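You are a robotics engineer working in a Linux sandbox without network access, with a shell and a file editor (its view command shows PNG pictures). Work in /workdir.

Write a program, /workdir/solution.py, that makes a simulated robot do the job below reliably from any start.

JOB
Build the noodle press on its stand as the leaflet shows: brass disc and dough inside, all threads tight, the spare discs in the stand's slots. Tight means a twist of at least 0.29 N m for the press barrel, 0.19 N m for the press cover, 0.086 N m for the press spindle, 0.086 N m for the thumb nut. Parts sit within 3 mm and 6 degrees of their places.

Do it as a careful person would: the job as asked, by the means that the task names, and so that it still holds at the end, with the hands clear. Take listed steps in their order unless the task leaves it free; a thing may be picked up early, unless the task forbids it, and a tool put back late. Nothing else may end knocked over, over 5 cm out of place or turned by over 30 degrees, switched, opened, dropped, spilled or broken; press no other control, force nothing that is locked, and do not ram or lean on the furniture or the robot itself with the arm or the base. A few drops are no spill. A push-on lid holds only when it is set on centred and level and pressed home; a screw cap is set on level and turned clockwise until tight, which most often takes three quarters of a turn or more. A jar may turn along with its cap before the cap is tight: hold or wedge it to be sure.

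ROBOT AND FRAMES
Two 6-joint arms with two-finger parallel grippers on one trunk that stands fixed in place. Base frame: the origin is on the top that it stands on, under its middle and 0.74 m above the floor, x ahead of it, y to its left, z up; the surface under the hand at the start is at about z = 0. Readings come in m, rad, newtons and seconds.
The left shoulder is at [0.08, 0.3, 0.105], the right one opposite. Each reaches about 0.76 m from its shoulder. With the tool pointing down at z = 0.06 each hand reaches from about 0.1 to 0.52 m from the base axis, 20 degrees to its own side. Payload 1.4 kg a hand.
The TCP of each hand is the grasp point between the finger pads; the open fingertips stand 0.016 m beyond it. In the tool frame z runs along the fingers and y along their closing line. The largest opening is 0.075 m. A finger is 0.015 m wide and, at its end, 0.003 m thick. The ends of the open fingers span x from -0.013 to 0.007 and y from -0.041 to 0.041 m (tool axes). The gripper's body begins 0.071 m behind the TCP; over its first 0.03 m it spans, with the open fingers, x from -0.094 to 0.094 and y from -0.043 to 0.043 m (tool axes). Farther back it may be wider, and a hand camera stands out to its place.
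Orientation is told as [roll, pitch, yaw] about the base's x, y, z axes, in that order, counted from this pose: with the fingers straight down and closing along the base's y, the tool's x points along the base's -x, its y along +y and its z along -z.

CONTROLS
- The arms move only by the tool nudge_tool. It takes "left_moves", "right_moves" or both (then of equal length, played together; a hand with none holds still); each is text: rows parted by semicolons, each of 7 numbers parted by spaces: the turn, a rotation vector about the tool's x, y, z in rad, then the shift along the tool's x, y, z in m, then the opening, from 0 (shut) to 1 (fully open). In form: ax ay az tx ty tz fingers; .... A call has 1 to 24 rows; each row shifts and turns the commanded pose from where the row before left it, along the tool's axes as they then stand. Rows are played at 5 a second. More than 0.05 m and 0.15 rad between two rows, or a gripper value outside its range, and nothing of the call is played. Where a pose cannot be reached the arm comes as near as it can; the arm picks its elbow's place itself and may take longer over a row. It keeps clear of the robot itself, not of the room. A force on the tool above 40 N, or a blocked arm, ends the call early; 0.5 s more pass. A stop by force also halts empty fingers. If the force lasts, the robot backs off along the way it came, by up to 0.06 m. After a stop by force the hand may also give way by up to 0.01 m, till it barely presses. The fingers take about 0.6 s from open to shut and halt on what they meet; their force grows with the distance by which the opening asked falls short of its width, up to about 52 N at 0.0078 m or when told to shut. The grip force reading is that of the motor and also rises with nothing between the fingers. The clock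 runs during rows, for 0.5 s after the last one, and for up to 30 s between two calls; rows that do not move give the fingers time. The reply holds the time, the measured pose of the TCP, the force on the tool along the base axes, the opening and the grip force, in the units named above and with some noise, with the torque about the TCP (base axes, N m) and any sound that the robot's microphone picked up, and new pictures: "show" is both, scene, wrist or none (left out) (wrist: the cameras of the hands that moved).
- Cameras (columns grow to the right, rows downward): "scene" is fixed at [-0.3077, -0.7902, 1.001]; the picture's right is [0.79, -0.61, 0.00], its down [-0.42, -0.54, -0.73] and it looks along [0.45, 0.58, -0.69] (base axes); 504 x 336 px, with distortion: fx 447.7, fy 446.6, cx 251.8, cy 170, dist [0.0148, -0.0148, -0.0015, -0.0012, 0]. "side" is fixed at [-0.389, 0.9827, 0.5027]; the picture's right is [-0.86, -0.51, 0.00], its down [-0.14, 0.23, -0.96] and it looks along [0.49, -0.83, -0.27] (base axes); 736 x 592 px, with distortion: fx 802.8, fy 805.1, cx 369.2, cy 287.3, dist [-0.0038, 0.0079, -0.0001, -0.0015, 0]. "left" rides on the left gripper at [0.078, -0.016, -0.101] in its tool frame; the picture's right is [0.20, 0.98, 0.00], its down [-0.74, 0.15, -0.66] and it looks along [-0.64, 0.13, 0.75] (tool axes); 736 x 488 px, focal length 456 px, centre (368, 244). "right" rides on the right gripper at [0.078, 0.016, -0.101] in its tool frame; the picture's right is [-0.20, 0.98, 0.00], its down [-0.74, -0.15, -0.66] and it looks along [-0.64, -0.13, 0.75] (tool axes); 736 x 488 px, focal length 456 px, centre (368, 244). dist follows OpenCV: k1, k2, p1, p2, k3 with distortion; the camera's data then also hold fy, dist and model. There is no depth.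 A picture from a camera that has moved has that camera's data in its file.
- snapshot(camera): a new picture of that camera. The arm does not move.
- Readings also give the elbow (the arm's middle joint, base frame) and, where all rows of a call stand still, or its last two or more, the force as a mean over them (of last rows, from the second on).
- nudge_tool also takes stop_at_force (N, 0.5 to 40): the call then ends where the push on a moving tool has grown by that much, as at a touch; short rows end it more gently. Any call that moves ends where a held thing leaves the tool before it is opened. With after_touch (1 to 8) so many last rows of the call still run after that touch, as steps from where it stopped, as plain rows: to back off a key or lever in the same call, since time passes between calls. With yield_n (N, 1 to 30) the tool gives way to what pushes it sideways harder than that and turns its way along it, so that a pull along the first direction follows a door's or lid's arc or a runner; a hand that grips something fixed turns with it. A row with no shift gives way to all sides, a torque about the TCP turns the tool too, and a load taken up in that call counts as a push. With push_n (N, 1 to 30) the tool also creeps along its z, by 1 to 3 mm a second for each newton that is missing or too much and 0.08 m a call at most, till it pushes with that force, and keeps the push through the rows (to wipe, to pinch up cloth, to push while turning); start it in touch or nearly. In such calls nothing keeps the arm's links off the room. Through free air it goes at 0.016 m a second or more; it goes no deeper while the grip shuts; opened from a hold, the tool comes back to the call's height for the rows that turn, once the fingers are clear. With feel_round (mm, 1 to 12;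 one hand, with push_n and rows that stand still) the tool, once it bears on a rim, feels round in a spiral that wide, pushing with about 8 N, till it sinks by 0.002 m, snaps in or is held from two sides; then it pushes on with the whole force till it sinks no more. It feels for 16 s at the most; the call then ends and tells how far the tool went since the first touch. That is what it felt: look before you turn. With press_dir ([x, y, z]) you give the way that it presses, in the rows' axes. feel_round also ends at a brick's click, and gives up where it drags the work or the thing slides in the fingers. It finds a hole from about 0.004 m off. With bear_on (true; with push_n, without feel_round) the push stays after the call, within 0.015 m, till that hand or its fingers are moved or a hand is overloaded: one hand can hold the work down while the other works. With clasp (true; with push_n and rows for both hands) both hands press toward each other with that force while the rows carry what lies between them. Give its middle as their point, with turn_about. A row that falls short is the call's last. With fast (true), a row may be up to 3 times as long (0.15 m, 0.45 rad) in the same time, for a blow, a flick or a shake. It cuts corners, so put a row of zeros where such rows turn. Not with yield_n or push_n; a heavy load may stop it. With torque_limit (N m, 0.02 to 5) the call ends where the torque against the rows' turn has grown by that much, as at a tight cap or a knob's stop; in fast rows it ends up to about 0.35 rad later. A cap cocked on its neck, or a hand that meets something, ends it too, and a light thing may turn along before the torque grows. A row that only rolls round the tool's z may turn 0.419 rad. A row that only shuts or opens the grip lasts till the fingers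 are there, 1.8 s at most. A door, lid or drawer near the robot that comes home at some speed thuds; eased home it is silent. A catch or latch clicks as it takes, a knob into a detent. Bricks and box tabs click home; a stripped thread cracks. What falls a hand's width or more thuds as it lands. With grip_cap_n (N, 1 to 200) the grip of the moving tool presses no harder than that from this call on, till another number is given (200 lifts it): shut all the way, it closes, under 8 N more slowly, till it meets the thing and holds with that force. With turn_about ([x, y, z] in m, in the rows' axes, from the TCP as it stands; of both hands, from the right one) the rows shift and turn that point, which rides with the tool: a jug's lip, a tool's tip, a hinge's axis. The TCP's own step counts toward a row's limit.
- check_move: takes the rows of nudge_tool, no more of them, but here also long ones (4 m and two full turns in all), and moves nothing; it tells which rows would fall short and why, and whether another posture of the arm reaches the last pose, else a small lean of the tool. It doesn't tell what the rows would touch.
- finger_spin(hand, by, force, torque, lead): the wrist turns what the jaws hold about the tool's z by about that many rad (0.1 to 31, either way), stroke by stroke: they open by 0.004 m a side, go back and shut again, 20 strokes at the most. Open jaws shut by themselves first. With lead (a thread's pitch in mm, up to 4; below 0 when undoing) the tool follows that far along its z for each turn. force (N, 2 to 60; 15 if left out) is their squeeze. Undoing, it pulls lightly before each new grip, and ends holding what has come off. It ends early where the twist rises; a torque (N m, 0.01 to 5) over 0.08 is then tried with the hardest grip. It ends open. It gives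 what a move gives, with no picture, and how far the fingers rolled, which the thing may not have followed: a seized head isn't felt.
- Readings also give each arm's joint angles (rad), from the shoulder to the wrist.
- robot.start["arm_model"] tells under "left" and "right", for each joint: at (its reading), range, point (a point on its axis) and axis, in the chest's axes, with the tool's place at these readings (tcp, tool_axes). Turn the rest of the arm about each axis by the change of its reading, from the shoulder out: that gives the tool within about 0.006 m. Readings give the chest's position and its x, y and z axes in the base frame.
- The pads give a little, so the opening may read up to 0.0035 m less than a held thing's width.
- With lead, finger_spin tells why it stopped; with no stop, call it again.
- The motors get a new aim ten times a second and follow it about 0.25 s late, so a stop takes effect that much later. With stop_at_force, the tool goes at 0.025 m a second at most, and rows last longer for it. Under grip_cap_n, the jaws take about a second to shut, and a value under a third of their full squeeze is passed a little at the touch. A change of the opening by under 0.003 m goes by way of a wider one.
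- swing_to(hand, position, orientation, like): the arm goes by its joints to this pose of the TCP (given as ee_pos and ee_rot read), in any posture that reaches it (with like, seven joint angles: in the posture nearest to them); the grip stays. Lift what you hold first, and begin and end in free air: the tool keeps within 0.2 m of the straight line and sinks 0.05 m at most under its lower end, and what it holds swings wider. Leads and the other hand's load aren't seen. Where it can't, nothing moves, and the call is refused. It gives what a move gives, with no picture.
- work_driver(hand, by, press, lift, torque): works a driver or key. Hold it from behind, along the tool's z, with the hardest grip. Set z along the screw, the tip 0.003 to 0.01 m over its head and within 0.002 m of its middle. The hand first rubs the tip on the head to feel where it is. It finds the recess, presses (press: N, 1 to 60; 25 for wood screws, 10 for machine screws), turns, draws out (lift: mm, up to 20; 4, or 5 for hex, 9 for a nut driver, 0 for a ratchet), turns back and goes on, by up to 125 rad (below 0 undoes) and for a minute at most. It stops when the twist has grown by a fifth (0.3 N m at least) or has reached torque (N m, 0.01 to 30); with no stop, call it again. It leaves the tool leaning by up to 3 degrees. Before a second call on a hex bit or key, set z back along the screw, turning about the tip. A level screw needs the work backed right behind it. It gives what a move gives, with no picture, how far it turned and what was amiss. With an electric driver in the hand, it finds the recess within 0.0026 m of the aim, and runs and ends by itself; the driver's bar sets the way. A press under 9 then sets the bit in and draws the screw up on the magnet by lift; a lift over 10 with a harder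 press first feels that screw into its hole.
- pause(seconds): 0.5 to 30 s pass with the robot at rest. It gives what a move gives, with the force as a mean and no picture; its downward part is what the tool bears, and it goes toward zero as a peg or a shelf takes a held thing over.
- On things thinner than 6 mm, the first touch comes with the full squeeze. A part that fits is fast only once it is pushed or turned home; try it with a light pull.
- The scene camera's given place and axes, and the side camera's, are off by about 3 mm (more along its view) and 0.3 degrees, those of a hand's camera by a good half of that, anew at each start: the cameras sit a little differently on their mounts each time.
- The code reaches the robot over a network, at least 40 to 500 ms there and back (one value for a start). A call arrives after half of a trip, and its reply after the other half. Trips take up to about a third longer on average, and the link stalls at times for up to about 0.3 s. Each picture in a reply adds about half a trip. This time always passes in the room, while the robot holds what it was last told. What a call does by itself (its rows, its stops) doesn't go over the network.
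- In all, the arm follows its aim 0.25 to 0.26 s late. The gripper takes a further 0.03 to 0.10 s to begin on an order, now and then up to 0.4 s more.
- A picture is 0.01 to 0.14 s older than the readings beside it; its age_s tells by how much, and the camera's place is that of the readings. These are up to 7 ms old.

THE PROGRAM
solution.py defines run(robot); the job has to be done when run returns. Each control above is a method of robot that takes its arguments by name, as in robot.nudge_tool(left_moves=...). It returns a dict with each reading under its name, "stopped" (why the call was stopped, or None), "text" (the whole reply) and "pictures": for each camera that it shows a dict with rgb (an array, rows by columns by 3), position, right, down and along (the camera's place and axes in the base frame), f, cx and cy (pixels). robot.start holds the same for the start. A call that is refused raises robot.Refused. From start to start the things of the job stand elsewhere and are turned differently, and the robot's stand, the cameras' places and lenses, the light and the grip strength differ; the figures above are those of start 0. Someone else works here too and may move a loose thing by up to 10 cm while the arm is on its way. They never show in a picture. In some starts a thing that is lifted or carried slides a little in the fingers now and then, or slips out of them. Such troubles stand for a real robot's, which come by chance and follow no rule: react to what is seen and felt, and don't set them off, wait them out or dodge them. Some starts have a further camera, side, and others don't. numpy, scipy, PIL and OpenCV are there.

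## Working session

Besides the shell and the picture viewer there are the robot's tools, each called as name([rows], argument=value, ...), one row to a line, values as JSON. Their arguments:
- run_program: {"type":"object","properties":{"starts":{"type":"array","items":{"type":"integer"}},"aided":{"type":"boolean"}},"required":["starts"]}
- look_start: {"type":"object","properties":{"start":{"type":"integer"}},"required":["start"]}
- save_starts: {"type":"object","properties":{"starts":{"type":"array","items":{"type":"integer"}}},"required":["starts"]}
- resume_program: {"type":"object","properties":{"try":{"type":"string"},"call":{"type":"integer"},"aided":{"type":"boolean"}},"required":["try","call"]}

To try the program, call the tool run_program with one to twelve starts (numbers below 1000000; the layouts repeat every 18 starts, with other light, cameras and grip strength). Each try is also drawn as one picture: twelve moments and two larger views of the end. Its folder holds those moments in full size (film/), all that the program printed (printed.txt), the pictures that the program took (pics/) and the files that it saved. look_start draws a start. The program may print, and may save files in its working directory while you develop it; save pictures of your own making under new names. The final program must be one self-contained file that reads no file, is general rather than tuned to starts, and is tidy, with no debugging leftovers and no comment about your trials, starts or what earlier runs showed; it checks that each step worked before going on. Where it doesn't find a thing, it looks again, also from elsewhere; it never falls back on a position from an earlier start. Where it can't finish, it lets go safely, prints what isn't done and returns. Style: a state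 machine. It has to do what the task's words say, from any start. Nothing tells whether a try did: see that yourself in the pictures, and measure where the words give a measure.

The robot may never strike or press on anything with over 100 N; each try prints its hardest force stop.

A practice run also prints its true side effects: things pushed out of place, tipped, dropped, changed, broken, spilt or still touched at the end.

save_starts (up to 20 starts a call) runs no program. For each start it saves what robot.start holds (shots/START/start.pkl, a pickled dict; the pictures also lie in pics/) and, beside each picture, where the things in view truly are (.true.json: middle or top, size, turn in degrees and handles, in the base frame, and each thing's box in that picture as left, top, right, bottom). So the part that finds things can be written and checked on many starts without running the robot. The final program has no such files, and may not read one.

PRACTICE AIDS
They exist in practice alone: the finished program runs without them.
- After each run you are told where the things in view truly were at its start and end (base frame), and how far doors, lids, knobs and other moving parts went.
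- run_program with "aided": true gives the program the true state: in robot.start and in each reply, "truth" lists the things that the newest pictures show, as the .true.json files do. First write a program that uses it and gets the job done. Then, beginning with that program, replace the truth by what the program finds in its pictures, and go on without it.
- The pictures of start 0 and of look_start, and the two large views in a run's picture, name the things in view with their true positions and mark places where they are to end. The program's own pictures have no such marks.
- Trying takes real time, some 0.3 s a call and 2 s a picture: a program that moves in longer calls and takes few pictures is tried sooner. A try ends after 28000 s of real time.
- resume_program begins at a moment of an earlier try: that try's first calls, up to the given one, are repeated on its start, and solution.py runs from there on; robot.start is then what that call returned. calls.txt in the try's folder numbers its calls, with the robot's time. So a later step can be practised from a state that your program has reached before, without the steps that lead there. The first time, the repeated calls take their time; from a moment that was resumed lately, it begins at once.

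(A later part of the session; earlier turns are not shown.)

run_program(starts=[144,145,147,148,154,155,158,160], aided=true)

```text
start 144: the program ran to its end; ended at 562 s after 478 calls; force stops 0; side effects: none; picture: runs/036_start144/film.png
truly, at the start (base frame, m): six-sided ring middle [0.361, 0.138, 0.02], turned 96.0 degrees; brass disc middle [0.3, 0.065, 0.021], turned -90.0 degrees; steel disc middle [0.201, -0.13, 0.035], turned 180.0 degrees; copper disc middle [0.201, -0.07, 0.035], turned 180.0 degrees; black disc middle [0.201, -0.1, 0.035], turned 180.0 degrees; dough roll middle [0.164, -0.029, 0.04], turned 9.0 degrees; piston middle [0.335, 0.242, 0.012], turned -42.0 degrees; cross handle middle [0.245, -0.355, 0.025], turned 0.0 degrees; press barrel middle [0.232, 0.253, 0.043], turned 74.0 degrees; press cover middle [0.147, -0.206, 0.021], turned -12.0 degrees; press spindle middle [0.375, -0.355, 0.064], turned -90.0 degrees; thumb nut middle [0.206, -0.308, 0.022], turned 70.0 degrees; egg pakoda middle [0.394, 0.371, 0.025], turned -60.0 degrees; red chutney pot middle [0.478, 0.371, 0.026], turned -90.0 degrees; egg pakoda middle [0.318, 0.371, 0.025], turned 160.0 degrees; platter middle [0.4, 0.41, 0.006], turned -90.0 degrees
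truly, at the end (base frame, m): six-sided ring middle [0.329, -0.075, 0.046], turned 90.0 degrees; brass disc middle [0.329, -0.074, 0.042], turned -105.0 degrees; steel disc middle [0.331, -0.141, 0.061], turned -180.0 degrees; copper disc middle [0.331, -0.173, 0.061], turned 0.0 degrees; black disc middle [0.329, -0.203, 0.061], turned 0.0 degrees; dough roll middle [0.164, -0.029, 0.04], turned 9.0 degrees; piston middle [0.335, 0.242, 0.012], turned -42.0 degrees; cross handle middle [0.245, -0.355, 0.025], turned 0.0 degrees; press barrel middle [0.232, 0.253, 0.043], turned 74.0 degrees; press cover middle [0.147, -0.206, 0.021], turned -12.0 degrees; press spindle middle [0.375, -0.355, 0.064], turned -90.0 degrees; thumb nut middle [0.206, -0.308, 0.022], turned 70.0 degrees; egg pakoda middle [0.318, 0.371, 0.025], turned 160.0 degrees; egg pakoda middle [0.394, 0.371, 0.025], turned -60.0 degrees; egg pakoda middle [0.318, 0.449, 0.025], turned 90.0 degrees; platter middle [0.4, 0.41, 0.006], turned -90.0 degrees
Setback in carry: dropped
Setback in aim: dropped
Setback in carry: dropped
Setback in pick: the black disc isn't where it was
The press is built.

start 145: the program ran to its end; ended at 596 s after 359 calls; force stops 0; side effects: wj disc star is still touched; picture: runs/036_start145/film.png
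truly, at the start (base frame, m): six-sided ring middle [0.268, 0.303, 0.02], turned -175.0 degrees; brass disc middle [0.35, 0.215, 0.021], turned -90.0 degrees; steel disc middle [0.251, 0.02, 0.035], turned -180.0 degrees; copper disc middle [0.251, 0.08, 0.035], turned 180.0 degrees; black disc middle [0.251, 0.05, 0.035], turned 180.0 degrees; dough roll middle [0.422, 0.393, 0.028], turned -56.0 degrees; piston middle [0.154, 0.2, 0.012], turned -20.0 degrees; cross handle middle [0.295, -0.205, 0.025], turned 0.0 degrees; press barrel middle [0.287, 0.378, 0.043], turned -86.0 degrees; press cover middle [0.153, -0.073, 0.013], turned 166.0 degrees; press spindle middle [0.425, -0.205, 0.064], turned -90.0 degrees; thumb nut middle [0.273, -0.043, 0.022], turned 153.0 degrees; egg pakoda middle [0.368, 0.521, 0.025], turned 160.0 degrees; egg pakoda middle [0.444, 0.521, 0.025], turned -60.0 degrees; bamboo parts board middle [0.34, 0.05, 0.02], turned -90.0 degrees; red chutney pot middle [0.528, 0.521, 0.026], turned -90.0 degrees
truly, at the end (base frame, m): six-sided ring middle [0.38, 0.074, 0.046], turned 90.0 degrees; brass disc middle [0.381, 0.074, 0.042], turned -119.0 degrees; steel disc middle [0.383, 0.009, 0.102], turned -168.0 degrees; copper disc middle [0.251, 0.08, 0.035], turned 180.0 degrees; black disc middle [0.251, 0.05, 0.035], turned 180.0 degrees; dough roll middle [0.422, 0.393, 0.028], turned -56.0 degrees; piston middle [0.154, 0.2, 0.012], turned -20.0 degrees; cross handle middle [0.295, -0.205, 0.025], turned 0.0 degrees; press barrel middle [0.287, 0.378, 0.043], turned -86.0 degrees; press cover middle [0.153, -0.073, 0.013], turned 166.0 degrees; press spindle middle [0.425, -0.205, 0.064], turned -90.0 degrees; thumb nut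 middle [0.273, -0.043, 0.022], turned 153.0 degrees; press stand middle [0.38, 0.03, 0.031], turned -90.0 degrees; bamboo parts board middle [0.34, 0.05, 0.02], turned -90.0 degrees; noodle press leaflet middle [0.59, 0.072, 0.133], turned -89.0 degrees
Setback in carry: dropped
Setback in pick: the brass disc isn't where it was
Setback in carry: dropped
Setback in carry: dropped
Setback in pick: the steel disc isn't where it was
Setback in insert: the steel disc doesn't go in
Setback in insert: the steel disc doesn't go in
GAVE UP steel disc
.name in(RING,BARREL,COVER,SPINDLE) or job.arm.load: raise RuntimeError('BUDGET')
                                                                    ^^^^^^^^^^^^^^^^^^^^^^^^^^^^
RuntimeError: BUDGET

start 147: the program ran to its end; ended at 864 s after 697 calls; force stops 0; side effects: none; picture: runs/036_start147/film.png
truly, at the start (base frame, m): six-sided ring middle [0.131, -0.102, 0.014], turned 51.0 degrees; brass disc middle [0.3, 0.165, 0.021], turned -90.0 degrees; steel disc middle [0.201, -0.03, 0.035], turned -180.0 degrees; copper disc middle [0.201, 0.03, 0.035], turned -180.0 degrees; black disc middle [0.201, 0.0, 0.035], turned -180.0 degrees; dough roll middle [0.138, 0.167, 0.028], turned 48.0 degrees; piston middle [0.263, 0.32, 0.012], turned 94.0 degrees; cross handle middle [0.245, -0.255, 0.025], turned 0.0 degrees; press barrel middle [0.366, 0.193, 0.055], turned 70.0 degrees; press cover middle [0.277, -0.338, 0.013], turned -45.0 degrees; press spindle middle [0.375, -0.255, 0.064], turned -90.0 degrees; thumb nut middle [0.414, 0.043, 0.022], turned 21.0 degrees; egg pakoda middle [0.394, 0.471, 0.025], turned -60.0 degrees; red chutney pot middle [0.478, 0.471, 0.026], turned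 -90.0 degrees; egg pakoda middle [0.318, 0.471, 0.025], turned 160.0 degrees; platter middle [0.4, 0.51, 0.006], turned -90.0 degrees
truly, at the end (base frame, m): six-sided ring middle [0.332, 0.025, 0.046], turned 29.0 degrees; brass disc middle [0.331, 0.024, 0.042], turned -9.0 degrees; steel disc middle [0.332, -0.04, 0.061], turned 68.0 degrees; copper disc middle [0.331, -0.073, 0.061], turned -1.0 degrees; black disc middle [0.201, -0.003, 0.035], turned 127.0 degrees; dough roll middle [0.138, 0.167, 0.028], turned 48.0 degrees; piston middle [0.263, 0.32, 0.012], turned 94.0 degrees; cross handle middle [0.245, -0.255, 0.025], turned 0.0 degrees; press barrel middle [0.366, 0.193, 0.055], turned 70.0 degrees; press cover middle [0.277, -0.338, 0.013], turned -45.0 degrees; press spindle middle [0.375, -0.255, 0.064], turned -90.0 degrees; thumb nut middle [0.414, 0.043, 0.022], turned 21.0 degrees; egg pakoda middle [0.318, 0.471, 0.025], turned 160.0 degrees; egg pakoda middle [0.394, 0.471, 0.025], turned -60.0 degrees; red chutney pot middle [0.478, 0.471, 0.026], turned -90.0 degrees; platter middle [0.4, 0.51, 0.006], turned -90.0 degrees
Setback in carry: dropped
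Setback in carry: dropped
Setback in carry: dropped
Setback in aim: dropped
Setback in pick: the black disc isn't where it was
Setback in pick: the black disc isn't where it was
Setback in pick: the fingers missed the black disc
Setback in pick: the black disc isn't where it was
GAVE UP black disc
The press is built.

start 148: the program ran to its end; ended at 639 s after 493 calls; force stops 0; side effects: none; picture: runs/036_start148/film.png
truly, at the start (base frame, m): six-sided ring middle [0.439, 0.089, 0.02], turned 94.0 degrees; brass disc middle [0.35, 0.115, 0.021], turned -90.0 degrees; steel disc middle [0.251, -0.08, 0.035], turned 180.0 degrees; copper disc middle [0.251, -0.02, 0.035], turned 180.0 degrees; black disc middle [0.251, -0.05, 0.035], turned 180.0 degrees; dough roll middle [0.25, 0.18, 0.04], turned -33.0 degrees; piston middle [0.356, 0.293, 0.012], turned -34.0 degrees; cross handle middle [0.295, -0.305, 0.025], turned 0.0 degrees; press barrel middle [0.494, 0.209, 0.043], turned 92.0 degrees; press cover middle [0.189, -0.234, 0.02], turned 49.0 degrees; press spindle middle [0.425, -0.305, 0.064], turned -90.0 degrees; thumb nut middle [0.449, -0.372, 0.01], turned -83.0 degrees; egg pakoda middle [0.368, 0.421, 0.025], turned 160.0 degrees; egg pakoda middle [0.444, 0.421, 0.025], turned -60.0 degrees; red chutney pot middle [0.528, 0.421, 0.026], turned -90.0 degrees; platter middle [0.45, 0.46, 0.006], turned -90.0 degrees
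truly, at the end (base frame, m): six-sided ring middle [0.382, -0.024, 0.049], turned 92.0 degrees; brass disc middle [0.383, -0.026, 0.052], turned -103.0 degrees; steel disc middle [0.381, -0.092, 0.061], turned -1.0 degrees; copper disc middle [0.38, -0.121, 0.061], turned 0.0 degrees; black disc middle [0.38, -0.148, 0.061], turned -54.0 degrees; dough roll middle [0.25, 0.18, 0.04], turned -33.0 degrees; piston middle [0.356, 0.293, 0.012], turned -34.0 degrees; cross handle middle [0.295, -0.305, 0.025], turned 0.0 degrees; press barrel middle [0.494, 0.209, 0.043], turned 92.0 degrees; press cover middle [0.189, -0.234, 0.02], turned 49.0 degrees; press spindle middle [0.425, -0.305, 0.064], turned -90.0 degrees; thumb nut middle [0.449, -0.372, 0.01], turned -83.0 degrees; egg pakoda middle [0.368, 0.421, 0.025], turned 160.0 degrees; egg pakoda middle [0.444, 0.421, 0.025], turned -60.0 degrees; egg pakoda middle [0.368, 0.499, 0.025], turned 90.0 degrees; platter middle [0.45, 0.46, 0.006], turned -90.0 degrees
Setback in carry: dropped
Setback in check: the brass disc doesn't sit in its place
Setback in check: the brass disc doesn't sit in its place
Setback in pick: the brass disc isn't where it was
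GAVE UP brass disc
Setback in carry: dropped
Setback in aim: dropped
Setback in pick: the black disc isn't where it was
Setback in pick: the black disc isn't where it was
Setback in pick: the fingers missed the black disc
GAVE UP black disc
The press is built.

start 154: the program ran to its end; ended at 781 s after 634 calls; force stops 0; side effects: none; picture: runs/036_start154/film.png
truly, at the start (base frame, m): six-sided ring middle [0.177, -0.237, 0.008], turned -73.0 degrees; brass disc middle [0.35, 0.015, 0.021], turned -90.0 degrees; steel disc middle [0.251, -0.18, 0.035], turned 180.0 degrees; copper disc middle [0.251, -0.12, 0.035], turned 180.0 degrees; black disc middle [0.251, -0.15, 0.035], turned 180.0 degrees; dough roll middle [0.157, -0.016, 0.028], turned 27.0 degrees; piston middle [0.289, 0.173, 0.012], turned -153.0 degrees; cross handle middle [0.295, -0.405, 0.025], turned 0.0 degrees; press barrel middle [0.177, 0.088, 0.043], turned -25.0 degrees; press cover middle [0.25, -0.011, 0.025], turned -58.0 degrees; press spindle middle [0.425, -0.405, 0.064], turned -90.0 degrees; thumb nut middle [0.398, -0.34, 0.022], turned 141.0 degrees; egg pakoda middle [0.368, 0.321, 0.025], turned 160.0 degrees; egg pakoda middle [0.444, 0.321, 0.025], turned -60.0 degrees; platter middle [0.45, 0.36, 0.006], turned -90.0 degrees; egg pakoda middle [0.368, 0.399, 0.025], turned 90.0 degrees
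truly, at the end (base frame, m): six-sided ring middle [0.38, -0.124, 0.046], turned -91.0 degrees; brass disc middle [0.38, -0.124, 0.042], turned -103.0 degrees; steel disc middle [0.25, -0.183, 0.035], turned 31.0 degrees; copper disc middle [0.379, -0.223, 0.061], turned 0.0 degrees; black disc middle [0.378, -0.253, 0.061], turned 0.0 degrees; dough roll middle [0.157, -0.016, 0.028], turned 27.0 degrees; cross handle middle [0.295, -0.405, 0.025], turned 0.0 degrees; press barrel middle [0.177, 0.088, 0.043], turned -25.0 degrees; press cover middle [0.25, -0.011, 0.025], turned -58.0 degrees; press spindle middle [0.425, -0.405, 0.064], turned -90.0 degrees; thumb nut middle [0.398, -0.34, 0.022], turned 141.0 degrees; egg pakoda middle [0.368, 0.321, 0.025], turned 160.0 degrees; egg pakoda middle [0.368, 0.399, 0.025], turned 90.0 degrees; egg pakoda middle [0.444, 0.321, 0.025], turned -60.0 degrees; press stand middle [0.379, -0.17, 0.031], turned -91.0 degrees; egg pakoda middle [0.444, 0.399, 0.025], turned -130.0 degrees
Setback in carry: dropped
Setback in aim: dropped
Setback in pick: dropped
Setback in pick: the steel disc isn't where it was
Setback in pick: the steel disc isn't where it was
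Setback in pick: no hand can take the steel disc
GAVE UP steel disc
Setback in carry: dropped
The press is built.

start 155: the program ran to its end; ended at 525 s after 405 calls; force stops 0; side effects: none; picture: runs/036_start155/film.png
truly, at the start (base frame, m): six-sided ring middle [0.162, -0.003, 0.008], turned -85.0 degrees; brass disc middle [0.35, 0.115, 0.021], turned -90.0 degrees; steel disc middle [0.251, -0.08, 0.035], turned -180.0 degrees; copper disc middle [0.251, -0.02, 0.035], turned -180.0 degrees; black disc middle [0.251, -0.05, 0.035], turned -180.0 degrees; dough roll middle [0.186, 0.143, 0.028], turned -178.0 degrees; piston middle [0.22, 0.225, 0.024], turned -143.0 degrees; cross handle middle [0.295, -0.305, 0.025], turned 0.0 degrees; press barrel middle [0.331, 0.189, 0.055], turned 23.0 degrees; press cover middle [0.161, -0.082, 0.013], turned 160.0 degrees; press spindle middle [0.425, -0.305, 0.064], turned -90.0 degrees; thumb nut middle [0.238, -0.166, 0.022], turned 49.0 degrees; egg pakoda middle [0.368, 0.421, 0.025], turned 160.0 degrees; egg pakoda middle [0.444, 0.421, 0.025], turned -60.0 degrees; red chutney pot middle [0.528, 0.421, 0.026], turned -90.0 degrees; platter middle [0.45, 0.46, 0.006], turned -90.0 degrees
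truly, at the end (base frame, m): six-sided ring middle [0.311, -0.024, 0.04], turned -87.0 degrees; brass disc middle [0.35, 0.115, 0.021], turned -90.0 degrees; steel disc middle [0.251, -0.08, 0.035], turned -180.0 degrees; copper disc middle [0.251, -0.023, 0.035], turned 118.0 degrees; black disc middle [0.251, -0.047, 0.035], turned -124.0 degrees; dough roll middle [0.186, 0.143, 0.028], turned -178.0 degrees; piston middle [0.22, 0.225, 0.024], turned -143.0 degrees; cross handle middle [0.295, -0.305, 0.025], turned 0.0 degrees; press barrel middle [0.331, 0.189, 0.055], turned 23.0 degrees; press cover middle [0.161, -0.082, 0.013], turned 160.0 degrees; press spindle middle [0.425, -0.305, 0.064], turned -90.0 degrees; thumb nut middle [0.238, -0.166, 0.022], turned 49.0 degrees; egg pakoda middle [0.368, 0.421, 0.025], turned 160.0 degrees; egg pakoda middle [0.368, 0.499, 0.025], turned 90.0 degrees; egg pakoda middle [0.444, 0.421, 0.025], turned -60.0 degrees; egg pakoda middle [0.444, 0.499, 0.025], turned -130.0 degrees
Setback in carry: dropped
Setback in find: the six-sided ring isn't in sight
Setback in find: the six-sided ring isn't in sight
Setback in find: the six-sided ring isn't in sight
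GAVE UP six-sided ring
.name in(RING,BARREL,COVER,SPINDLE) or job.arm.load: raise RuntimeError('BUDGET')
                                                                    ^^^^^^^^^^^^^^^^^^^^^^^^^^^^
RuntimeError: BUDGET

start 158: the program ran to its end; ended at 788 s after 568 calls; force stops 0; side effects: none; picture: runs/036_start158/film.png
truly, at the start (base frame, m): six-sided ring middle [0.27, 0.04, 0.02], turned 60.0 degrees; brass disc middle [0.35, 0.115, 0.021], turned -90.0 degrees; steel disc middle [0.251, -0.08, 0.035], turned -180.0 degrees; copper disc middle [0.251, -0.02, 0.035], turned -180.0 degrees; black disc middle [0.251, -0.05, 0.035], turned -180.0 degrees; dough roll middle [0.279, 0.128, 0.04], turned 58.0 degrees; piston middle [0.236, 0.3, 0.012], turned -156.0 degrees; cross handle middle [0.295, -0.305, 0.025], turned 0.0 degrees; press barrel middle [0.276, 0.318, 0.024], turned 177.0 degrees; press cover middle [0.446, -0.388, 0.013], turned -115.0 degrees; press spindle middle [0.425, -0.305, 0.064], turned -90.0 degrees; thumb nut middle [0.182, -0.012, 0.01], turned 134.0 degrees; egg pakoda middle [0.368, 0.421, 0.025], turned 160.0 degrees; egg pakoda middle [0.444, 0.421, 0.025], turned -60.0 degrees; red chutney pot middle [0.528, 0.421, 0.026], turned -90.0 degrees; platter middle [0.45, 0.46, 0.006], turned -90.0 degrees
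truly, at the end (base frame, m): six-sided ring middle [0.38, -0.024, 0.046], turned 30.0 degrees; brass disc middle [0.38, -0.025, 0.042], turned -104.0 degrees; steel disc middle [0.415, -0.308, 0.063], turned 86.0 degrees; copper disc middle [0.379, -0.151, 0.061], turned 0.0 degrees; black disc middle [0.394, -0.178, 0.032], turned 143.0 degrees; dough roll middle [0.279, 0.128, 0.04], turned 58.0 degrees; piston middle [0.236, 0.3, 0.012], turned -156.0 degrees; cross handle middle [0.295, -0.305, 0.025], turned 0.0 degrees; press barrel middle [0.276, 0.318, 0.024], turned 177.0 degrees; press cover middle [0.446, -0.388, 0.013], turned -115.0 degrees; press spindle middle [0.429, -0.305, 0.064], turned -94.0 degrees; thumb nut middle [0.182, -0.012, 0.01], turned 134.0 degrees; egg pakoda middle [0.368, 0.421, 0.025], turned 160.0 degrees; egg pakoda middle [0.444, 0.421, 0.025], turned -60.0 degrees; egg pakoda middle [0.368, 0.499, 0.025], turned 90.0 degrees; platter middle [0.45, 0.46, 0.006], turned -90.0 degrees
Setback in aim: dropped
Setback in carry: dropped
Setback in regrip: a pose is out of reach
Setback in pick: the steel disc isn't where it was
Setback in pick: no hand can take the steel disc
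GAVE UP steel disc
Setback in pick: dropped
Setback in pick: the right arm fell short
Setback in pick: the right arm fell short
Setback in pick: the copper disc isn't between the fingers
GAVE UP copper disc
Setback in carry: dropped
The press is built.

start 160: the program ran to its end; ended at 832 s after 703 calls; force stops 0; side effects: none; picture: runs/036_start160/film.png
truly, at the start (base frame, m): six-sided ring middle [0.253, -0.227, 0.02], turned -47.0 degrees; brass disc middle [0.35, 0.065, 0.021], turned -90.0 degrees; steel disc middle [0.251, -0.13, 0.035], turned -180.0 degrees; copper disc middle [0.251, -0.07, 0.035], turned -180.0 degrees; black disc middle [0.251, -0.1, 0.035], turned -180.0 degrees; dough roll middle [0.449, 0.037, 0.04], turned 120.0 degrees; piston middle [0.166, 0.13, 0.012], turned -61.0 degrees; cross handle middle [0.295, -0.355, 0.025], turned 0.0 degrees; press barrel middle [0.433, 0.117, 0.055], turned -134.0 degrees; press cover middle [0.155, -0.09, 0.013], turned -95.0 degrees; press spindle middle [0.425, -0.355, 0.064], turned -90.0 degrees; thumb nut middle [0.458, -0.293, 0.022], turned -110.0 degrees; egg pakoda middle [0.368, 0.371, 0.025], turned 160.0 degrees; egg pakoda middle [0.444, 0.371, 0.025], turned -60.0 degrees; platter middle [0.45, 0.41, 0.006], turned -90.0 degrees; red chutney pot middle [0.528, 0.371, 0.026], turned -90.0 degrees
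truly, at the end (base frame, m): six-sided ring middle [0.38, -0.076, 0.046], turned -31.0 degrees; brass disc middle [0.352, 0.063, 0.021], turned -90.0 degrees; steel disc middle [0.379, -0.142, 0.061], turned 180.0 degrees; copper disc middle [0.379, -0.171, 0.061], turned -1.0 degrees; black disc middle [0.377, -0.201, 0.061], turned -1.0 degrees; dough roll middle [0.449, 0.037, 0.04], turned 120.0 degrees; piston middle [0.166, 0.13, 0.012], turned -61.0 degrees; cross handle middle [0.295, -0.355, 0.025], turned 0.0 degrees; press barrel middle [0.433, 0.117, 0.055], turned -134.0 degrees; press cover middle [0.155, -0.09, 0.013], turned -95.0 degrees; press spindle middle [0.425, -0.355, 0.064], turned -90.0 degrees; thumb nut middle [0.458, -0.293, 0.022], turned -110.0 degrees; egg pakoda middle [0.368, 0.371, 0.025], turned 160.0 degrees; egg pakoda middle [0.444, 0.371, 0.025], turned -60.0 degrees; egg pakoda middle [0.368, 0.449, 0.025], turned 90.0 degrees; press stand middle [0.379, -0.12, 0.031], turned -91.0 degrees
Setback in aim: dropped
Setback in carry: dropped
Setback in pick: the brass disc isn't where it was
Setback in find: the brass disc isn't in sight
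Setback in pick: no hand can take the brass disc
GAVE UP brass disc
Setback in aim: dropped
Setback in carry: dropped
The press is built.
```

```bash
cd /workdir; cat > dev/L.sh <<'E'
#!/bin/bash
# L.sh run : compact log after each drop
awk '/DROPPED|SETBACK/{on=1} /choose_step/{if(on)print "   --done"; on=0} on' runs/$1/log.txt | grep -v " cal \| way \|creep\|aligned\|MOVED\|  sight \|== recover\|== find\|== carry\|SETBACK dropped\| stand \|leaflet\|guard\|== pick\|== insert\|s stand\|sighted\|TRUTH.*stand\|twist\|gauge\| stroke \|== screw" | sed 's/np.float64//; s/array//; s/ real [0-9]*//; s/\([0-9]\.[0-9][0-9]\)[0-9]*/\1/g; s/  */ /g' | cut -d' ' -f2,4- | cut -c1-${2:-110}
E
chmod +x dev/L.sh; for s in 144 145 147; do echo "#### $s"; dev/L.sh 036_start$s | grep -v "rubbed" | awk '{k=$0; sub(/^[0-9]+ /,"",k)} k!=p{print} {p=k}' | head -75; done
```

```text
#### 144
103 DROPPED six-sided ring
116 find six-sided ring 0.39 (([363.06, 48.85, 19.7 ]), (0.0))
116 TRUTH ed ring [368 33 12 28] yaw 92 tilt 0
116 grasp left grip 7 pitch 22.00 total 1.35 take 0.54 min 0.50 0.75 relays 0
122 refit six-sided ring 0.54 279 [-0.17 -0.38 -0.08 -0.39 -0.2 0.83]
124 refit six-sided ring 0.49 273 [ 0.24 -0.21 0.04 -0.02 -0.14 0.13]
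129 width 55.80 27.10
131 in hand 0.49 226 [ 0.41 0.07 0.46 -0.08 0.11 0.11] gain 0.03 width 55.80
133 == aim six-sided ring
134 in hand 0.52 226 [ 0.11 -0.04 -0.18 -0.19 0.07 0.07] gain 0.03 width 55.80
142 in hand 0.58 226 [ 0.07 -0. -0.1 -0.02 0.18 0.03] gain 0.02 width 55.80
147 TRUTH ed ring [329 -74 45 61] yaw 90 tilt 0
152 lowered -5.08 [ 0.94 1.44 1.07 -0.06 -0.03 0.24]
152 TRUTH ed ring [330 -74 40 56] yaw 90 tilt 0
155 == check six-sided ring
157 seated 0.64 [-0.43 0.46 -0.34 -0.15 0.18 0.12]
--done
214 DROPPED steel disc
217 == take_back steel disc
219 grasp right grip 0 pitch 19.97 total 0.30 take 0.14 min 0.14 0.16 relays 0
223 refit steel disc 0.40 109 [-5.21 2.23 -0.45 -0.39 -0.07 3.77]
225 refit steel disc 0.30 112 [-1.01 -1.17 0.18 0.23 0.04 1.91]
230 width 2.50 13.10
232 in hand 0.45 54 [0.05 0.84 0.31 0.59 0. 0.15] gain 0.05 width 1.60
234 == aim steel disc
235 in hand 0.61 54 [-0.09 0.04 0.08 0.3 -0. 0.08] gain 0.02 width 1.60
243 in hand 0.49 54 [ 0.16 -0.18 0.19 0.41 0. 0.07] gain 0.03 width 1.70
248 TRUTH el disc [ 330 -142 47 97] yaw 173 tilt 91
255 lowered -5.49 [ 0.1 1.28 0.43 0.3 0. -0.03]
255 TRUTH el disc [ 330 -142 36 86] yaw 179 tilt 90
258 == check steel disc
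260 seated 0.44 [ 1.07 -0.17 -0.26 -1.36 -0.02 -0.75]
--done
323 DROPPED black disc
326 == take_back black disc
328 grasp right grip 0 pitch 20.12 total 0.37 take 0.24 min 0.24 0.13 relays 0
332 refit black disc 0.11 106 [ 2.1 0.18 -0.38 0.21 -0.01 -1.72]
332 SETBACK the black disc isn't where it was
343 find black disc 0.28 (([309. , -55.43, 45.24]), (26.28))
343 TRUTH ck disc [ 330 -206 37 85] yaw 80 tilt 100
352 find black disc 0.35 (([308.24, -68.75, 54.42]), (19.10))
352 TRUTH ck disc [ 330 -206 37 85] yaw 80 tilt 100
428 find black disc 0.43 (([ 326.79, -192.47, 59.72]), (80.61))
428 TRUTH ck disc [ 330 -206 37 85] yaw 80 tilt 100
428 grasp right grip 0 pitch 13.06 total 0.29 take 0.15 min 0.15 0.13 relays 0
432 refit black disc 0.49 117 [-1.54 2.91 -0.14 0.82 -0.19 0.23]
434 refit black disc 0.51 118 [-2.68 0.59 2.63 -0.11 0.15 -0.18]
439 width 1.70 9.40
441 in hand 0.47 51 [-0.36 0.14 -0.12 0.08 -0.01 0.06] gain 0.01 width 1.70
443 == aim black disc
444 in hand 0.54 51 [-0.29 -0.04 -0.11 0.07 -0.01 0. ] gain 0.00 width 1.70
452 in hand 0.37 51 [ 0.03 0.12 -0.09 -0.23 0. -0.14] gain 0.01 width 1.70
457 TRUTH ck disc [ 330 -203 49 97] yaw -8 tilt 90
465 lowered -7.99 [ 0.44 -0.64 -1.15 -0.12 -0.08 -0.04]
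465 TRUTH ck disc [ 331 -203 37 85] yaw -6 tilt 90
468 == check black disc
470 seated 0.42 [-0.47 -0.82 -0.4 -0.24 0.16 -0.07]
--done
#### 145
103 DROPPED six-sided ring
114 find six-sided ring 0.36 (([311.29, 228.01, 24.51]), (8.45))
114 TRUTH ed ring [315 230 12 36] yaw 143 tilt 9
123 find six-sided ring 0.44 (([311.22, 228.73, 24.08]), (9.20))
123 TRUTH ed ring [315 230 12 36] yaw 143 tilt 9
123 grasp left grip 6 pitch 23.38 total 1.31 take 0.38 min 0.32 0.78 relays 0
127 refit six-sided ring 0.62 266 [ 0.08 0.23 -0.21 0.3 0.13 -0.06]
129 refit six-sided ring 0.55 276 [ 0.05 -0.83 -0.11 0.07 -0.17 -0.2 ]
134 width 55.80 26.40
136 in hand 0.56 233 [-0.17 0.08 0.01 0.01 -0.02 -0.06] gain 0.00 width 55.80
138 == aim six-sided ring
139 in hand 0.53 233 [ 0.06 -0.03 0.01 -0.01 -0.08 -0.02] gain 0.00 width 55.80
147 in hand 0.58 234 [ 0.09 -0.03 -0.17 0.11 0.03 -0.05] gain -0.00 width 55.80
152 TRUTH ed ring [379 73 45 61] yaw 89 tilt 0
157 lowered -5.09 [ 0.25 0.09 2.31 -0.47 -0.15 -0. ]
157 TRUTH ed ring [380 74 41 57] yaw 90 tilt 0
160 == check six-sided ring
162 seated 0.61 [ 0.39 -0.61 -0.29 -0.04 0.16 -0.18]
--done
168 SETBACK the brass disc isn't where it was
179 find brass disc 0.43 (([370.57, 196.29, 15.89]), (10.43))
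179 TRUTH ss disc [373 198 11 24] yaw -105 tilt 11
179 grasp left grip 3 pitch 4.73 total 2.19 take 1.45 min 1.45 0.74 relays 0
183 refit brass disc 0.74 118 [-0.84 1.31 1.9 0.31 0.48 -0.1 ]
185 refit brass disc 0.73 116 [-0.42 -1.25 -0.05 0.1 0.12 0.06]
190 width 45.20 14.60
192 in hand 0.80 91 [ 0.65 -0.03 0.16 -0.03 0. 0.01] gain 0.00 width 45.20
196 DROPPED brass disc
207 find brass disc 0.44 (([375.53, 190.07, 12.7 ]), (8.53e-07))
207 TRUTH ss disc [378 192 12 14] yaw -106 tilt 0
207 grasp left grip 3 pitch 15.00 total 3.60 take 2.86 min 2.86 0.74 relays 0
211 refit brass disc 0.76 107 [-0.56 0.7 0.64 0.05 -0.31 -0.07]
213 refit brass disc 0.78 103 [-0.04 0.51 0.11 0.08 0.08 0.02]
218 width 45.20 14.70
220 in hand 0.78 95 [-0.69 0. 0.25 -0.05 0.03 0.01] gain 0.00 width 45.20
222 == aim brass disc
223 in hand 0.74 97 [ 0. -0.02 0.09 0.07 -0.01 -0.02] gain -0.00 width 45.20
231 in hand 0.79 96 [ 0.11 0.02 -0.26 -0.02 -0.06 0. ] gain 0.01 width 45.20
236 TRUTH ss disc [381 74 58 60] yaw -120 tilt 0 ed ring [381 74 38 54] yaw 89 tilt 0
239 == check brass disc
241 holes 37
--done
260 DROPPED steel disc
262 == take_back steel disc
264 grasp left grip 0 pitch 35.05 total 0.44 take 0.22 min 0.19 0.22 relays 0
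268 refit steel disc 0.29 120 [-2.61 -4.03 0.17 1.23 0.1 2.43]
268 SETBACK the steel disc isn't where it was
279 find steel disc 0.45 (([378.33, 26.78, 49.7 ]), (0.0))
279 TRUTH el disc [382 29 48 57] yaw -82 tilt 8
279 grasp left grip 6 pitch 37.00 total 10.77 take 10.06 min 5.04 0.22 relays 3
283 refit steel disc 0.66 82 [ 0.47 1.58 1.69 0.26 0.23 -0.02]
285 refit steel disc 0.71 69 [-0.55 -1.24 1.18 0.07 0.13 0.04]
290 width 45.20 14.20
292 in hand 0.74 61 [ 0.37 0.09 0.3 -0.02 -0.03 -0.01] gain 0.08 width 45.20
295 == aim steel disc
296 in hand 0.59 61 [-0.15 0.05 0.24 -0.01 -0.03 -0.01] gain 0.04 width 45.20
304 in hand 0.62 61 [-0.06 0.04 0.09 -0.01 -0.03 -0.01] gain 0.04 width 45.20
309 TRUTH el disc [380 7 41 106] yaw -168 tilt 97
312 lowered 4.50 [ 1.81 -1.7 10.26 -0.76 -0.47 -0.3 ]
313 TRUTH el disc [383 4 40 104] yaw -166 tilt 99
314 lowered 1.99 [ 1.83 -3. 10. -1.42 -0.77 -0.29]
315 TRUTH el disc [384 1 40 104] yaw -166 tilt 99
315 lowered 1.98 [ 4.71 -4.13 10.23 -1.85 -1.17 -0.42]
316 TRUTH el disc [384 2 40 104] yaw -166 tilt 99
316 lowered 1.98 [ 4.78 -3.38 10.23 -2.06 -0.94 -0.59]
317 TRUTH el disc [384 2 40 104] yaw -166 tilt 100
317 lowered 1.97 [ 4. -4.91 10.24 -2.06 -1.08 -0.81]
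318 TRUTH el disc [385 2 40 104] yaw -165 tilt 99
318 lowered 1.97 [ 4.08 -5.21 10.37 -2.07 -1.35 -0.85]
319 TRUTH el disc [385 2 40 104] yaw -166 tilt 99
319 lowered 1.96 [ 4.56 -4.2 10.32 -1.85 -1.42 -0.69]
320 TRUTH el disc [385 3 40 104] yaw -165 tilt 99
320 lowered 1.96 [ 3.72 -3.5 10.54 -1.86 -1. -0.32]
321 TRUTH el disc [383 4 40 104] yaw -166 tilt 99
321 lowered 1.95 [ 2.83 -3.52 10.1 -1.69 -0.63 -0.41]
#### 147
101 DROPPED six-sided ring
114 find six-sided ring 0.36 (([252.34, 4.06, 39.36]), (15.64))
114 TRUTH ed ring [251 5 21 58] yaw 77 tilt 16
123 find six-sided ring 0.40 (([252.71, 4.02, 39.25]), (16.22))
123 TRUTH ed ring [251 5 21 58] yaw 77 tilt 16
123 grasp left grip 5 pitch 24.11 total 1.57 take 0.59 min 0.59 0.78 relays 0
127 refit six-sided ring 0.62 278 [-0.23 -0.42 -0.17 1.03 -0.7 0.12]
129 refit six-sided ring 0.55 272 [-0.44 0.17 0.02 -0.46 0.12 -0.14]
134 width 55.80 29.20
136 in hand 0.47 244 [-0.23 -0.04 0.07 0.14 -0.04 -0.06] gain -0.00 width 55.70
138 == aim six-sided ring
139 in hand 0.54 245 [-0.13 0.08 0.31 0.11 -0.15 0.02] gain 0.00 width 55.70
147 in hand 0.59 244 [ 0.13 -0.1 -0.16 0.16 0.15 0.02] gain 0.00 width 55.70
152 TRUTH ed ring [330 25 44 60] yaw 30 tilt 0
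157 lowered -5.10 [ 0.33 0.14 1.53 -0.25 0.02 0.06]
157 TRUTH ed ring [330 24 40 56] yaw 30 tilt 0
160 == check six-sided ring
162 seated 0.60 [ 0.17 -0.52 -0.31 -0. 0.08 0.07]
--done
181 DROPPED brass disc
192 find brass disc 0.45 (([324.62, 106.54, 12.7 ]), (0.0))
192 TRUTH ss disc [323 108 12 14] yaw -52 tilt 0
192 grasp left grip 3 pitch 15.00 total 4.40 take 3.66 min 3.66 0.74 relays 0
196 refit brass disc 0.70 116 [-0.7 -0.4 0.75 -0.19 -0.13 0.02]
198 refit brass disc 0.66 114 [ 0.15 0.62 -0.09 0.12 0.03 -0. ]
203 width 45.40 9.40
205 in hand 0.80 96 [ 0.65 -0.11 -0.14 0.19 7.69 -0.08] gain 0.43 width 45.30
207 == aim brass disc
208 in hand 0.69 96 [-0.08 0.03 0.3 0.12 0.08 -0.05] gain 0.00 width 45.30
216 in hand 0.75 96 [ 0.07 -0.02 -0.14 0.04 0. -0.02] gain 0.00 width 45.30
221 TRUTH ss disc [329 23 56 58] yaw -8 tilt 0 ed ring [330 24 38 54] yaw 30 tilt 0
224 == check brass disc
226 holes 37
--done
245 DROPPED steel disc
256 find steel disc 0.42 (([207.42, -58.43, 20.32]), (19.59))
256 TRUTH el disc [206 -57 11 29] yaw 99 tilt 162
256 grasp right grip 6 pitch 18.00 total 8.72 take 8.01 min 4.81 0.21 relays 3
260 refit steel disc 0.86 100 [ 0.95 -0.62 1.53 -1.25 -0.57 -0.15]
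262 refit steel disc 0.87 75 [-0.07 0.23 -0.44 -0.37 -0.11 -0.06]
267 width 45.30 16.30
269 in hand 0.85 59 [-0.88 0.05 0.14 -0.01 0.01 -0.01] gain 0.01 width 45.30
271 == aim steel disc
272 in hand 0.67 59 [-0.03 -0.03 0.12 -0.01 0. 0. ] gain -0.00 width 45.30
280 in hand 0.75 59 [-0.06 0.02 0.06 -0. -0.01 -0. ] gain 0.00 width 45.30
285 TRUTH el disc [332 -42 51 98] yaw -1 tilt 90
293 lowered -8.00 [-0.76 3.39 -0.84 1.1 -0.05 0.53]
293 TRUTH el disc [331 -40 38 85] yaw 84 tilt 96
296 == check steel disc
298 seated 0.38 [ 0.37 1.44 -0.16 -0.92 0.01 -0.47]
--done
319 DROPPED copper disc
322 == take_back copper disc
324 grasp right grip 0 pitch 25.05 total 0.48 take 0.27 min 0.27 0.21 relays 0
328 refit copper disc 0.57 97 [-2.79 3.86 -3.51 -4.21 -0.23 -0.03]
330 refit copper disc 0.62 109 [-0.24 -1.66 0. -4.55 -0.58 -3.56]
335 width 1.60 14.70
337 in hand 0.75 51 [-1.29 0.14 -0.49 0.21 -0.03 0.04] gain 0.01 width 1.60
339 == aim copper disc
340 in hand 0.59 51 [ 0. 0.03 0.02 0.05 0. -0.03] gain 0.00 width 1.60
348 in hand 0.64 51 [-0.09 0.04 -0.04 0.03 -0. -0.01] gain 0.00 width 1.60
353 TRUTH er disc [330 -72 47 98] yaw -1 tilt 90
360 lowered -5.49 [-1.09 1.84 0.1 0.23 -0.16 0.21]
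360 TRUTH er disc [330 -71 36 86] yaw -2 tilt 90
363 == check copper disc
365 seated 0.48 [-1.01 0.62 0.37 -0.05 0.07 0.24]
--done
371 SETBACK the black disc isn't where it was
382 find black disc 0.31 (([307.27, 96.18, 29.01]), (29.01))
382 TRUTH ck disc [201 -3 9 61] yaw 126 tilt 100
393 find black disc 0.31 (([314.33, 18.28, 55.02]), (23.99))
393 TRUTH ck disc [201 -3 9 61] yaw 126 tilt 100
467 find black disc 0.31 (([ 185.4 , -287.03, 21.49]), (31.66))
467 TRUTH ck disc [201 -3 9 61] yaw 126 tilt 100
467 find black disc 0.31 (([ 185.4 , -287.03, 21.49]), (31.66))
```

```bash
cd /workdir; for s in 148 155 158 160; do echo "#### $s"; dev/L.sh 036_start$s 100 | grep "find\|TRUTH\|SETBACK\|DROPPED\|grasp\|refit\|holes\|seated\|tamp\|regrip\|GAVE\|done\|!!" | awk '{k=$0; sub(/^[0-9]+ /,"",k)} !(k in S) || k~/done/{print} {S[k]=1}' > /tmp/l_$s.txt; wc -l /tmp/l_$s.txt; done; head -32 /tmp/l_148.txt; echo; head -12 /tmp/l_155.txt; echo; sed -n '/DROPPED steel/,$p' /tmp/l_158.txt | head -56; echo; sed -n '/DROPPED brass/,/GAVE/p' /tmp/l_160.txt
```

```text
#### 148
39 /tmp/l_148.txt
#### 155
13 /tmp/l_155.txt
#### 158
55 /tmp/l_158.txt
#### 160
48 /tmp/l_160.txt
144 DROPPED brass disc
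146 == tamp brass disc
160 holes 9
160 SETBACK the brass disc doesn't sit in its place
187 find brass disc 0.31 (([366.42, -35.66, 51.16]), (17.78))
187 TRUTH ss disc [380 -28 36 62] yaw -107 tilt 25
196 find brass disc 0.37 (([362.79, -20.24, 53.29]), (30.29))
272 find brass disc 0.30 (([507.2 , 25.75, 9.31]), (36.63))
283 find brass disc 0.27 (([ 72.23, 185.74, 16.54]), (44.52))
283 grasp right grip 3 pitch 44.82 total 1.85 take 1.10 min 1.03 0.75 relays 0
289 refit brass disc 0.23 56 [-0.5 -9.65 -7.11 -1.46 -2.4 -1.48]
289 SETBACK the brass disc isn't where it was
291 GAVE UP brass disc
--done
352 DROPPED copper disc
356 grasp right grip 0 pitch 15.00 total 0.40 take 0.24 min 0.24 0.16 relays 0
360 refit copper disc 0.53 120 [ 0.71 0.13 1.01 -0.25 -0. 0.08]
362 refit copper disc 0.48 118 [-1.17 -0.42 0.16 0.26 0. 0.08]
383 TRUTH er disc [ 379 -122 48 97] yaw 0 tilt 90
391 TRUTH er disc [ 380 -122 36 86] yaw 0 tilt 90
396 seated 0.50 [-0.71 0.42 -0.07 -0.17 0.05 0.02]
--done
417 DROPPED black disc
422 grasp right grip 0 pitch 15.06 total 0.57 take 0.43 min 0.43 0.14 relays 0
426 refit black disc 0.25 90 [-0.64 0.15 -0.03 -0.3 0.01 -1.11]
426 SETBACK the black disc isn't where it was
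437 find black disc 0.26 (([362.42, -45.18, 57.25]), (30.63))
437 TRUTH ck disc [ 380 -149 35 87] yaw -53 tilt 80
446 find black disc 0.41 (([382.71, -39.44, 44.61]), (22.26))
446 grasp right grip 4 pitch 37.26 total 15.81 take 7.45 min 7.45 0.14 relays 3
450 refit black disc 0.29 33 [-2.54 2.51 -2.04 -1.24 -1.52 -0.07]
461 find black disc 0.31 (([363.36, -34.93, 55.52]), (25.47))

103 DROPPED six-sided ring
116 find six-sided ring 0.15 (([493.43, 68.48, 12.89]), (35.67))
116 TRUTH ed ring [311 -24 -2 82] yaw -87 tilt 90
192 find six-sided ring 0.16 (([130.99, 528.24, 27.66]), (40.48))
203 find six-sided ring 0.14 (([513.24, -56.53, 25.25]), (30.96))
203 SETBACK the six-sided ring isn't in sight
216 find six-sided ring 0.15 (([481.71, 69.75, 21.09]), (40.57))
292 find six-sided ring 0.16 (([135.31, 530.53, 26.03]), (40.16))
303 find six-sided ring 0.14 (([506.58, 49.01, 26.48]), (52.46))
316 find six-sided ring 0.14 (([382.15, -19.88, 65.13]), (136.26))
392 find six-sided ring 0.16 (([135.85, 523.95, 30.13]), (39.00))
403 find six-sided ring 0.14 (([474.6 , 73.92, 15.42]), (35.33))

186 DROPPED steel disc
199 find steel disc 0.57 (([ 305.16, -102.29, 12.7 ]), (0.0))
199 TRUTH el disc [ 300 -108 12 14] yaw 46 tilt 180
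199 grasp right grip 4 pitch 15.00 total 15.79 take 7.51 min 7.51 0.18 relays 3
203 refit steel disc 0.74 111 [-0.61 0.19 0.46 -0.09 -0.09 -0.08]
205 refit steel disc 0.69 111 [ 0.52 -0.43 -0.03 -0.04 0.14 -0.04]
212 == regrip steel disc
221 SETBACK a pose is out of reach
223 grasp right grip 6 pitch 37.01 total 5.63 take 4.87 min 4.26 0.18 relays 0
227 refit steel disc 0.15 106 [ 1.06 8.08 -0.31 -0.08 -0.01 0.42]
227 SETBACK the steel disc isn't where it was
238 find steel disc 0.26 (([ 564.39, -129.6 , 12.72]), (23.75))
238 TRUTH el disc [ 415 -308 31 95] yaw 86 tilt 98
247 find steel disc 0.25 (([ 371.71, -141.42, 64.7 ]), (34.72))
323 find steel disc 0.31 (([ 75.81, -200.88, -3.26]), (29.30))
323 SETBACK no hand can take the steel disc
325 GAVE UP steel disc
--done
339 DROPPED copper disc
350 find copper disc 0.24 (([371.71, -11.18, 53.12]), (27.13))
350 TRUTH er disc [250 -23 12 58] yaw 89 tilt 100
359 find copper disc 0.32 (([371.63, -22.27, 45.64]), (18.04))
435 find copper disc 0.34 (([ 72.73, 188.8 , 12.14]), (32.08))
437 grasp right grip 0 pitch 58.14 total 1.34 take 1.18 min 1.18 0.16 relays 0
441 refit copper disc 0.32 110 [ 3.04 0.21 1.84 -10.43 0.68 -0.48]
442 !! right hand out of reach, approached as far as the arm can: row 4 (row 4: the arm would meet t
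443 SETBACK the right arm fell short
446 grasp right grip 0 pitch 47.48 total 0.71 take 0.56 min 0.56 0.16 relays 0
450 refit copper disc 0.35 118 [ 0.33 3.13 1.71 -8.14 -0.16 0.28]
454 grasp right grip 0 pitch 39.55 total 0.59 take 0.43 min 0.43 0.16 relays 0
455 grasp right grip 0 pitch 39.34 total 0.59 take 0.43 min 0.43 0.16 relays 0
456 grasp right grip 0 pitch 40.27 total 0.59 take 0.44 min 0.44 0.16 relays 0
457 grasp right grip 0 pitch 41.49 total 0.61 take 0.45 min 0.45 0.16 relays 0
458 grasp right grip 0 pitch 43.16 total 0.63 take 0.47 min 0.47 0.16 relays 0
459 grasp right grip 0 pitch 39.67 total 0.65 take 0.49 min 0.49 0.16 relays 0
460 grasp right grip 0 pitch 45.23 total 0.67 take 0.51 min 0.51 0.16 relays 0
461 grasp right grip 0 pitch 45.23 total 0.73 take 0.57 min 0.57 0.16 relays 0
466 refit copper disc 0.34 120 [ 1.89 -0.86 0.08 3.53 -0.08 0.07]
468 refit copper disc 0.40 75 [-0.63 -0.52 0.53 4.75 0.69 -0.74]
476 SETBACK the copper disc isn't between the fingers
478 GAVE UP copper disc
--done
496 DROPPED black disc
509 find black disc 0.36 (([256.31, -17.29, 35.08]), (80.25))
509 TRUTH ck disc [ 394 -178 4 60] yaw 143 tilt 122
518 find black disc 0.46 (([255.67, -16.21, 34.24]), (80.16))
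518 grasp right grip 0 pitch 9.92 total 0.40 take 0.26 min 0.26 0.14 relays 0
522 refit black disc 0.73 118 [ 0.28 0.13 -0.58 0.51 0.01 0.39]
524 refit black disc 0.77 118 [-0.51 -0.08 1.39 0.13 -0.12 -0.04]
560 seated 0.51 [-0.93 0.38 0.17 -0.26 0.1 0.16]
--done

169 DROPPED brass disc
180 find brass disc 0.28 (([491.8 , -93.46, 21.41]), (34.81))
180 TRUTH ss disc [352 63 20 22] yaw -90 tilt 0
191 find brass disc 0.28 (([362.93, -75.09, 47.61]), (9.77))
267 find brass disc 0.28 (([504. , 72.35, 9.59]), (29.20))
278 find brass disc 0.26 (([167.04, 556.93, 10.32]), (35.58))
278 grasp right grip 3 pitch 8.27 total 2.19 take 1.45 min 1.37 0.74 relays 0
284 refit brass disc 0.23 108 [ 3.43 -4.52 3.98 1.66 -0.24 1.06]
284 SETBACK the brass disc isn't where it was
295 find brass disc 0.29 (([534.92, 82.73, 8.72]), (21.82))
306 find brass disc 0.25 (([361.83, -76.26, 52.79]), (17.24))
380 find brass disc 0.26 (([509.88, 49.92, 21.99]), (57.82))
391 find brass disc 0.26 (([167.85, 558.7 , 9.59]), (35.42))
391 SETBACK the brass disc isn't in sight
404 find brass disc 0.26 (([362.02, -73.33, 47.73]), (16.22))
413 find brass disc 0.37 (([536.06, 84.98, 7.38]), (21.75))
489 find brass disc 0.25 (([157.77, 559.36, 9.79]), (35.52))
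500 find brass disc 0.24 (([526.82, 68.39, 1. ]), (8.53e-07))
500 SETBACK no hand can take the brass disc
504 GAVE UP brass disc
```

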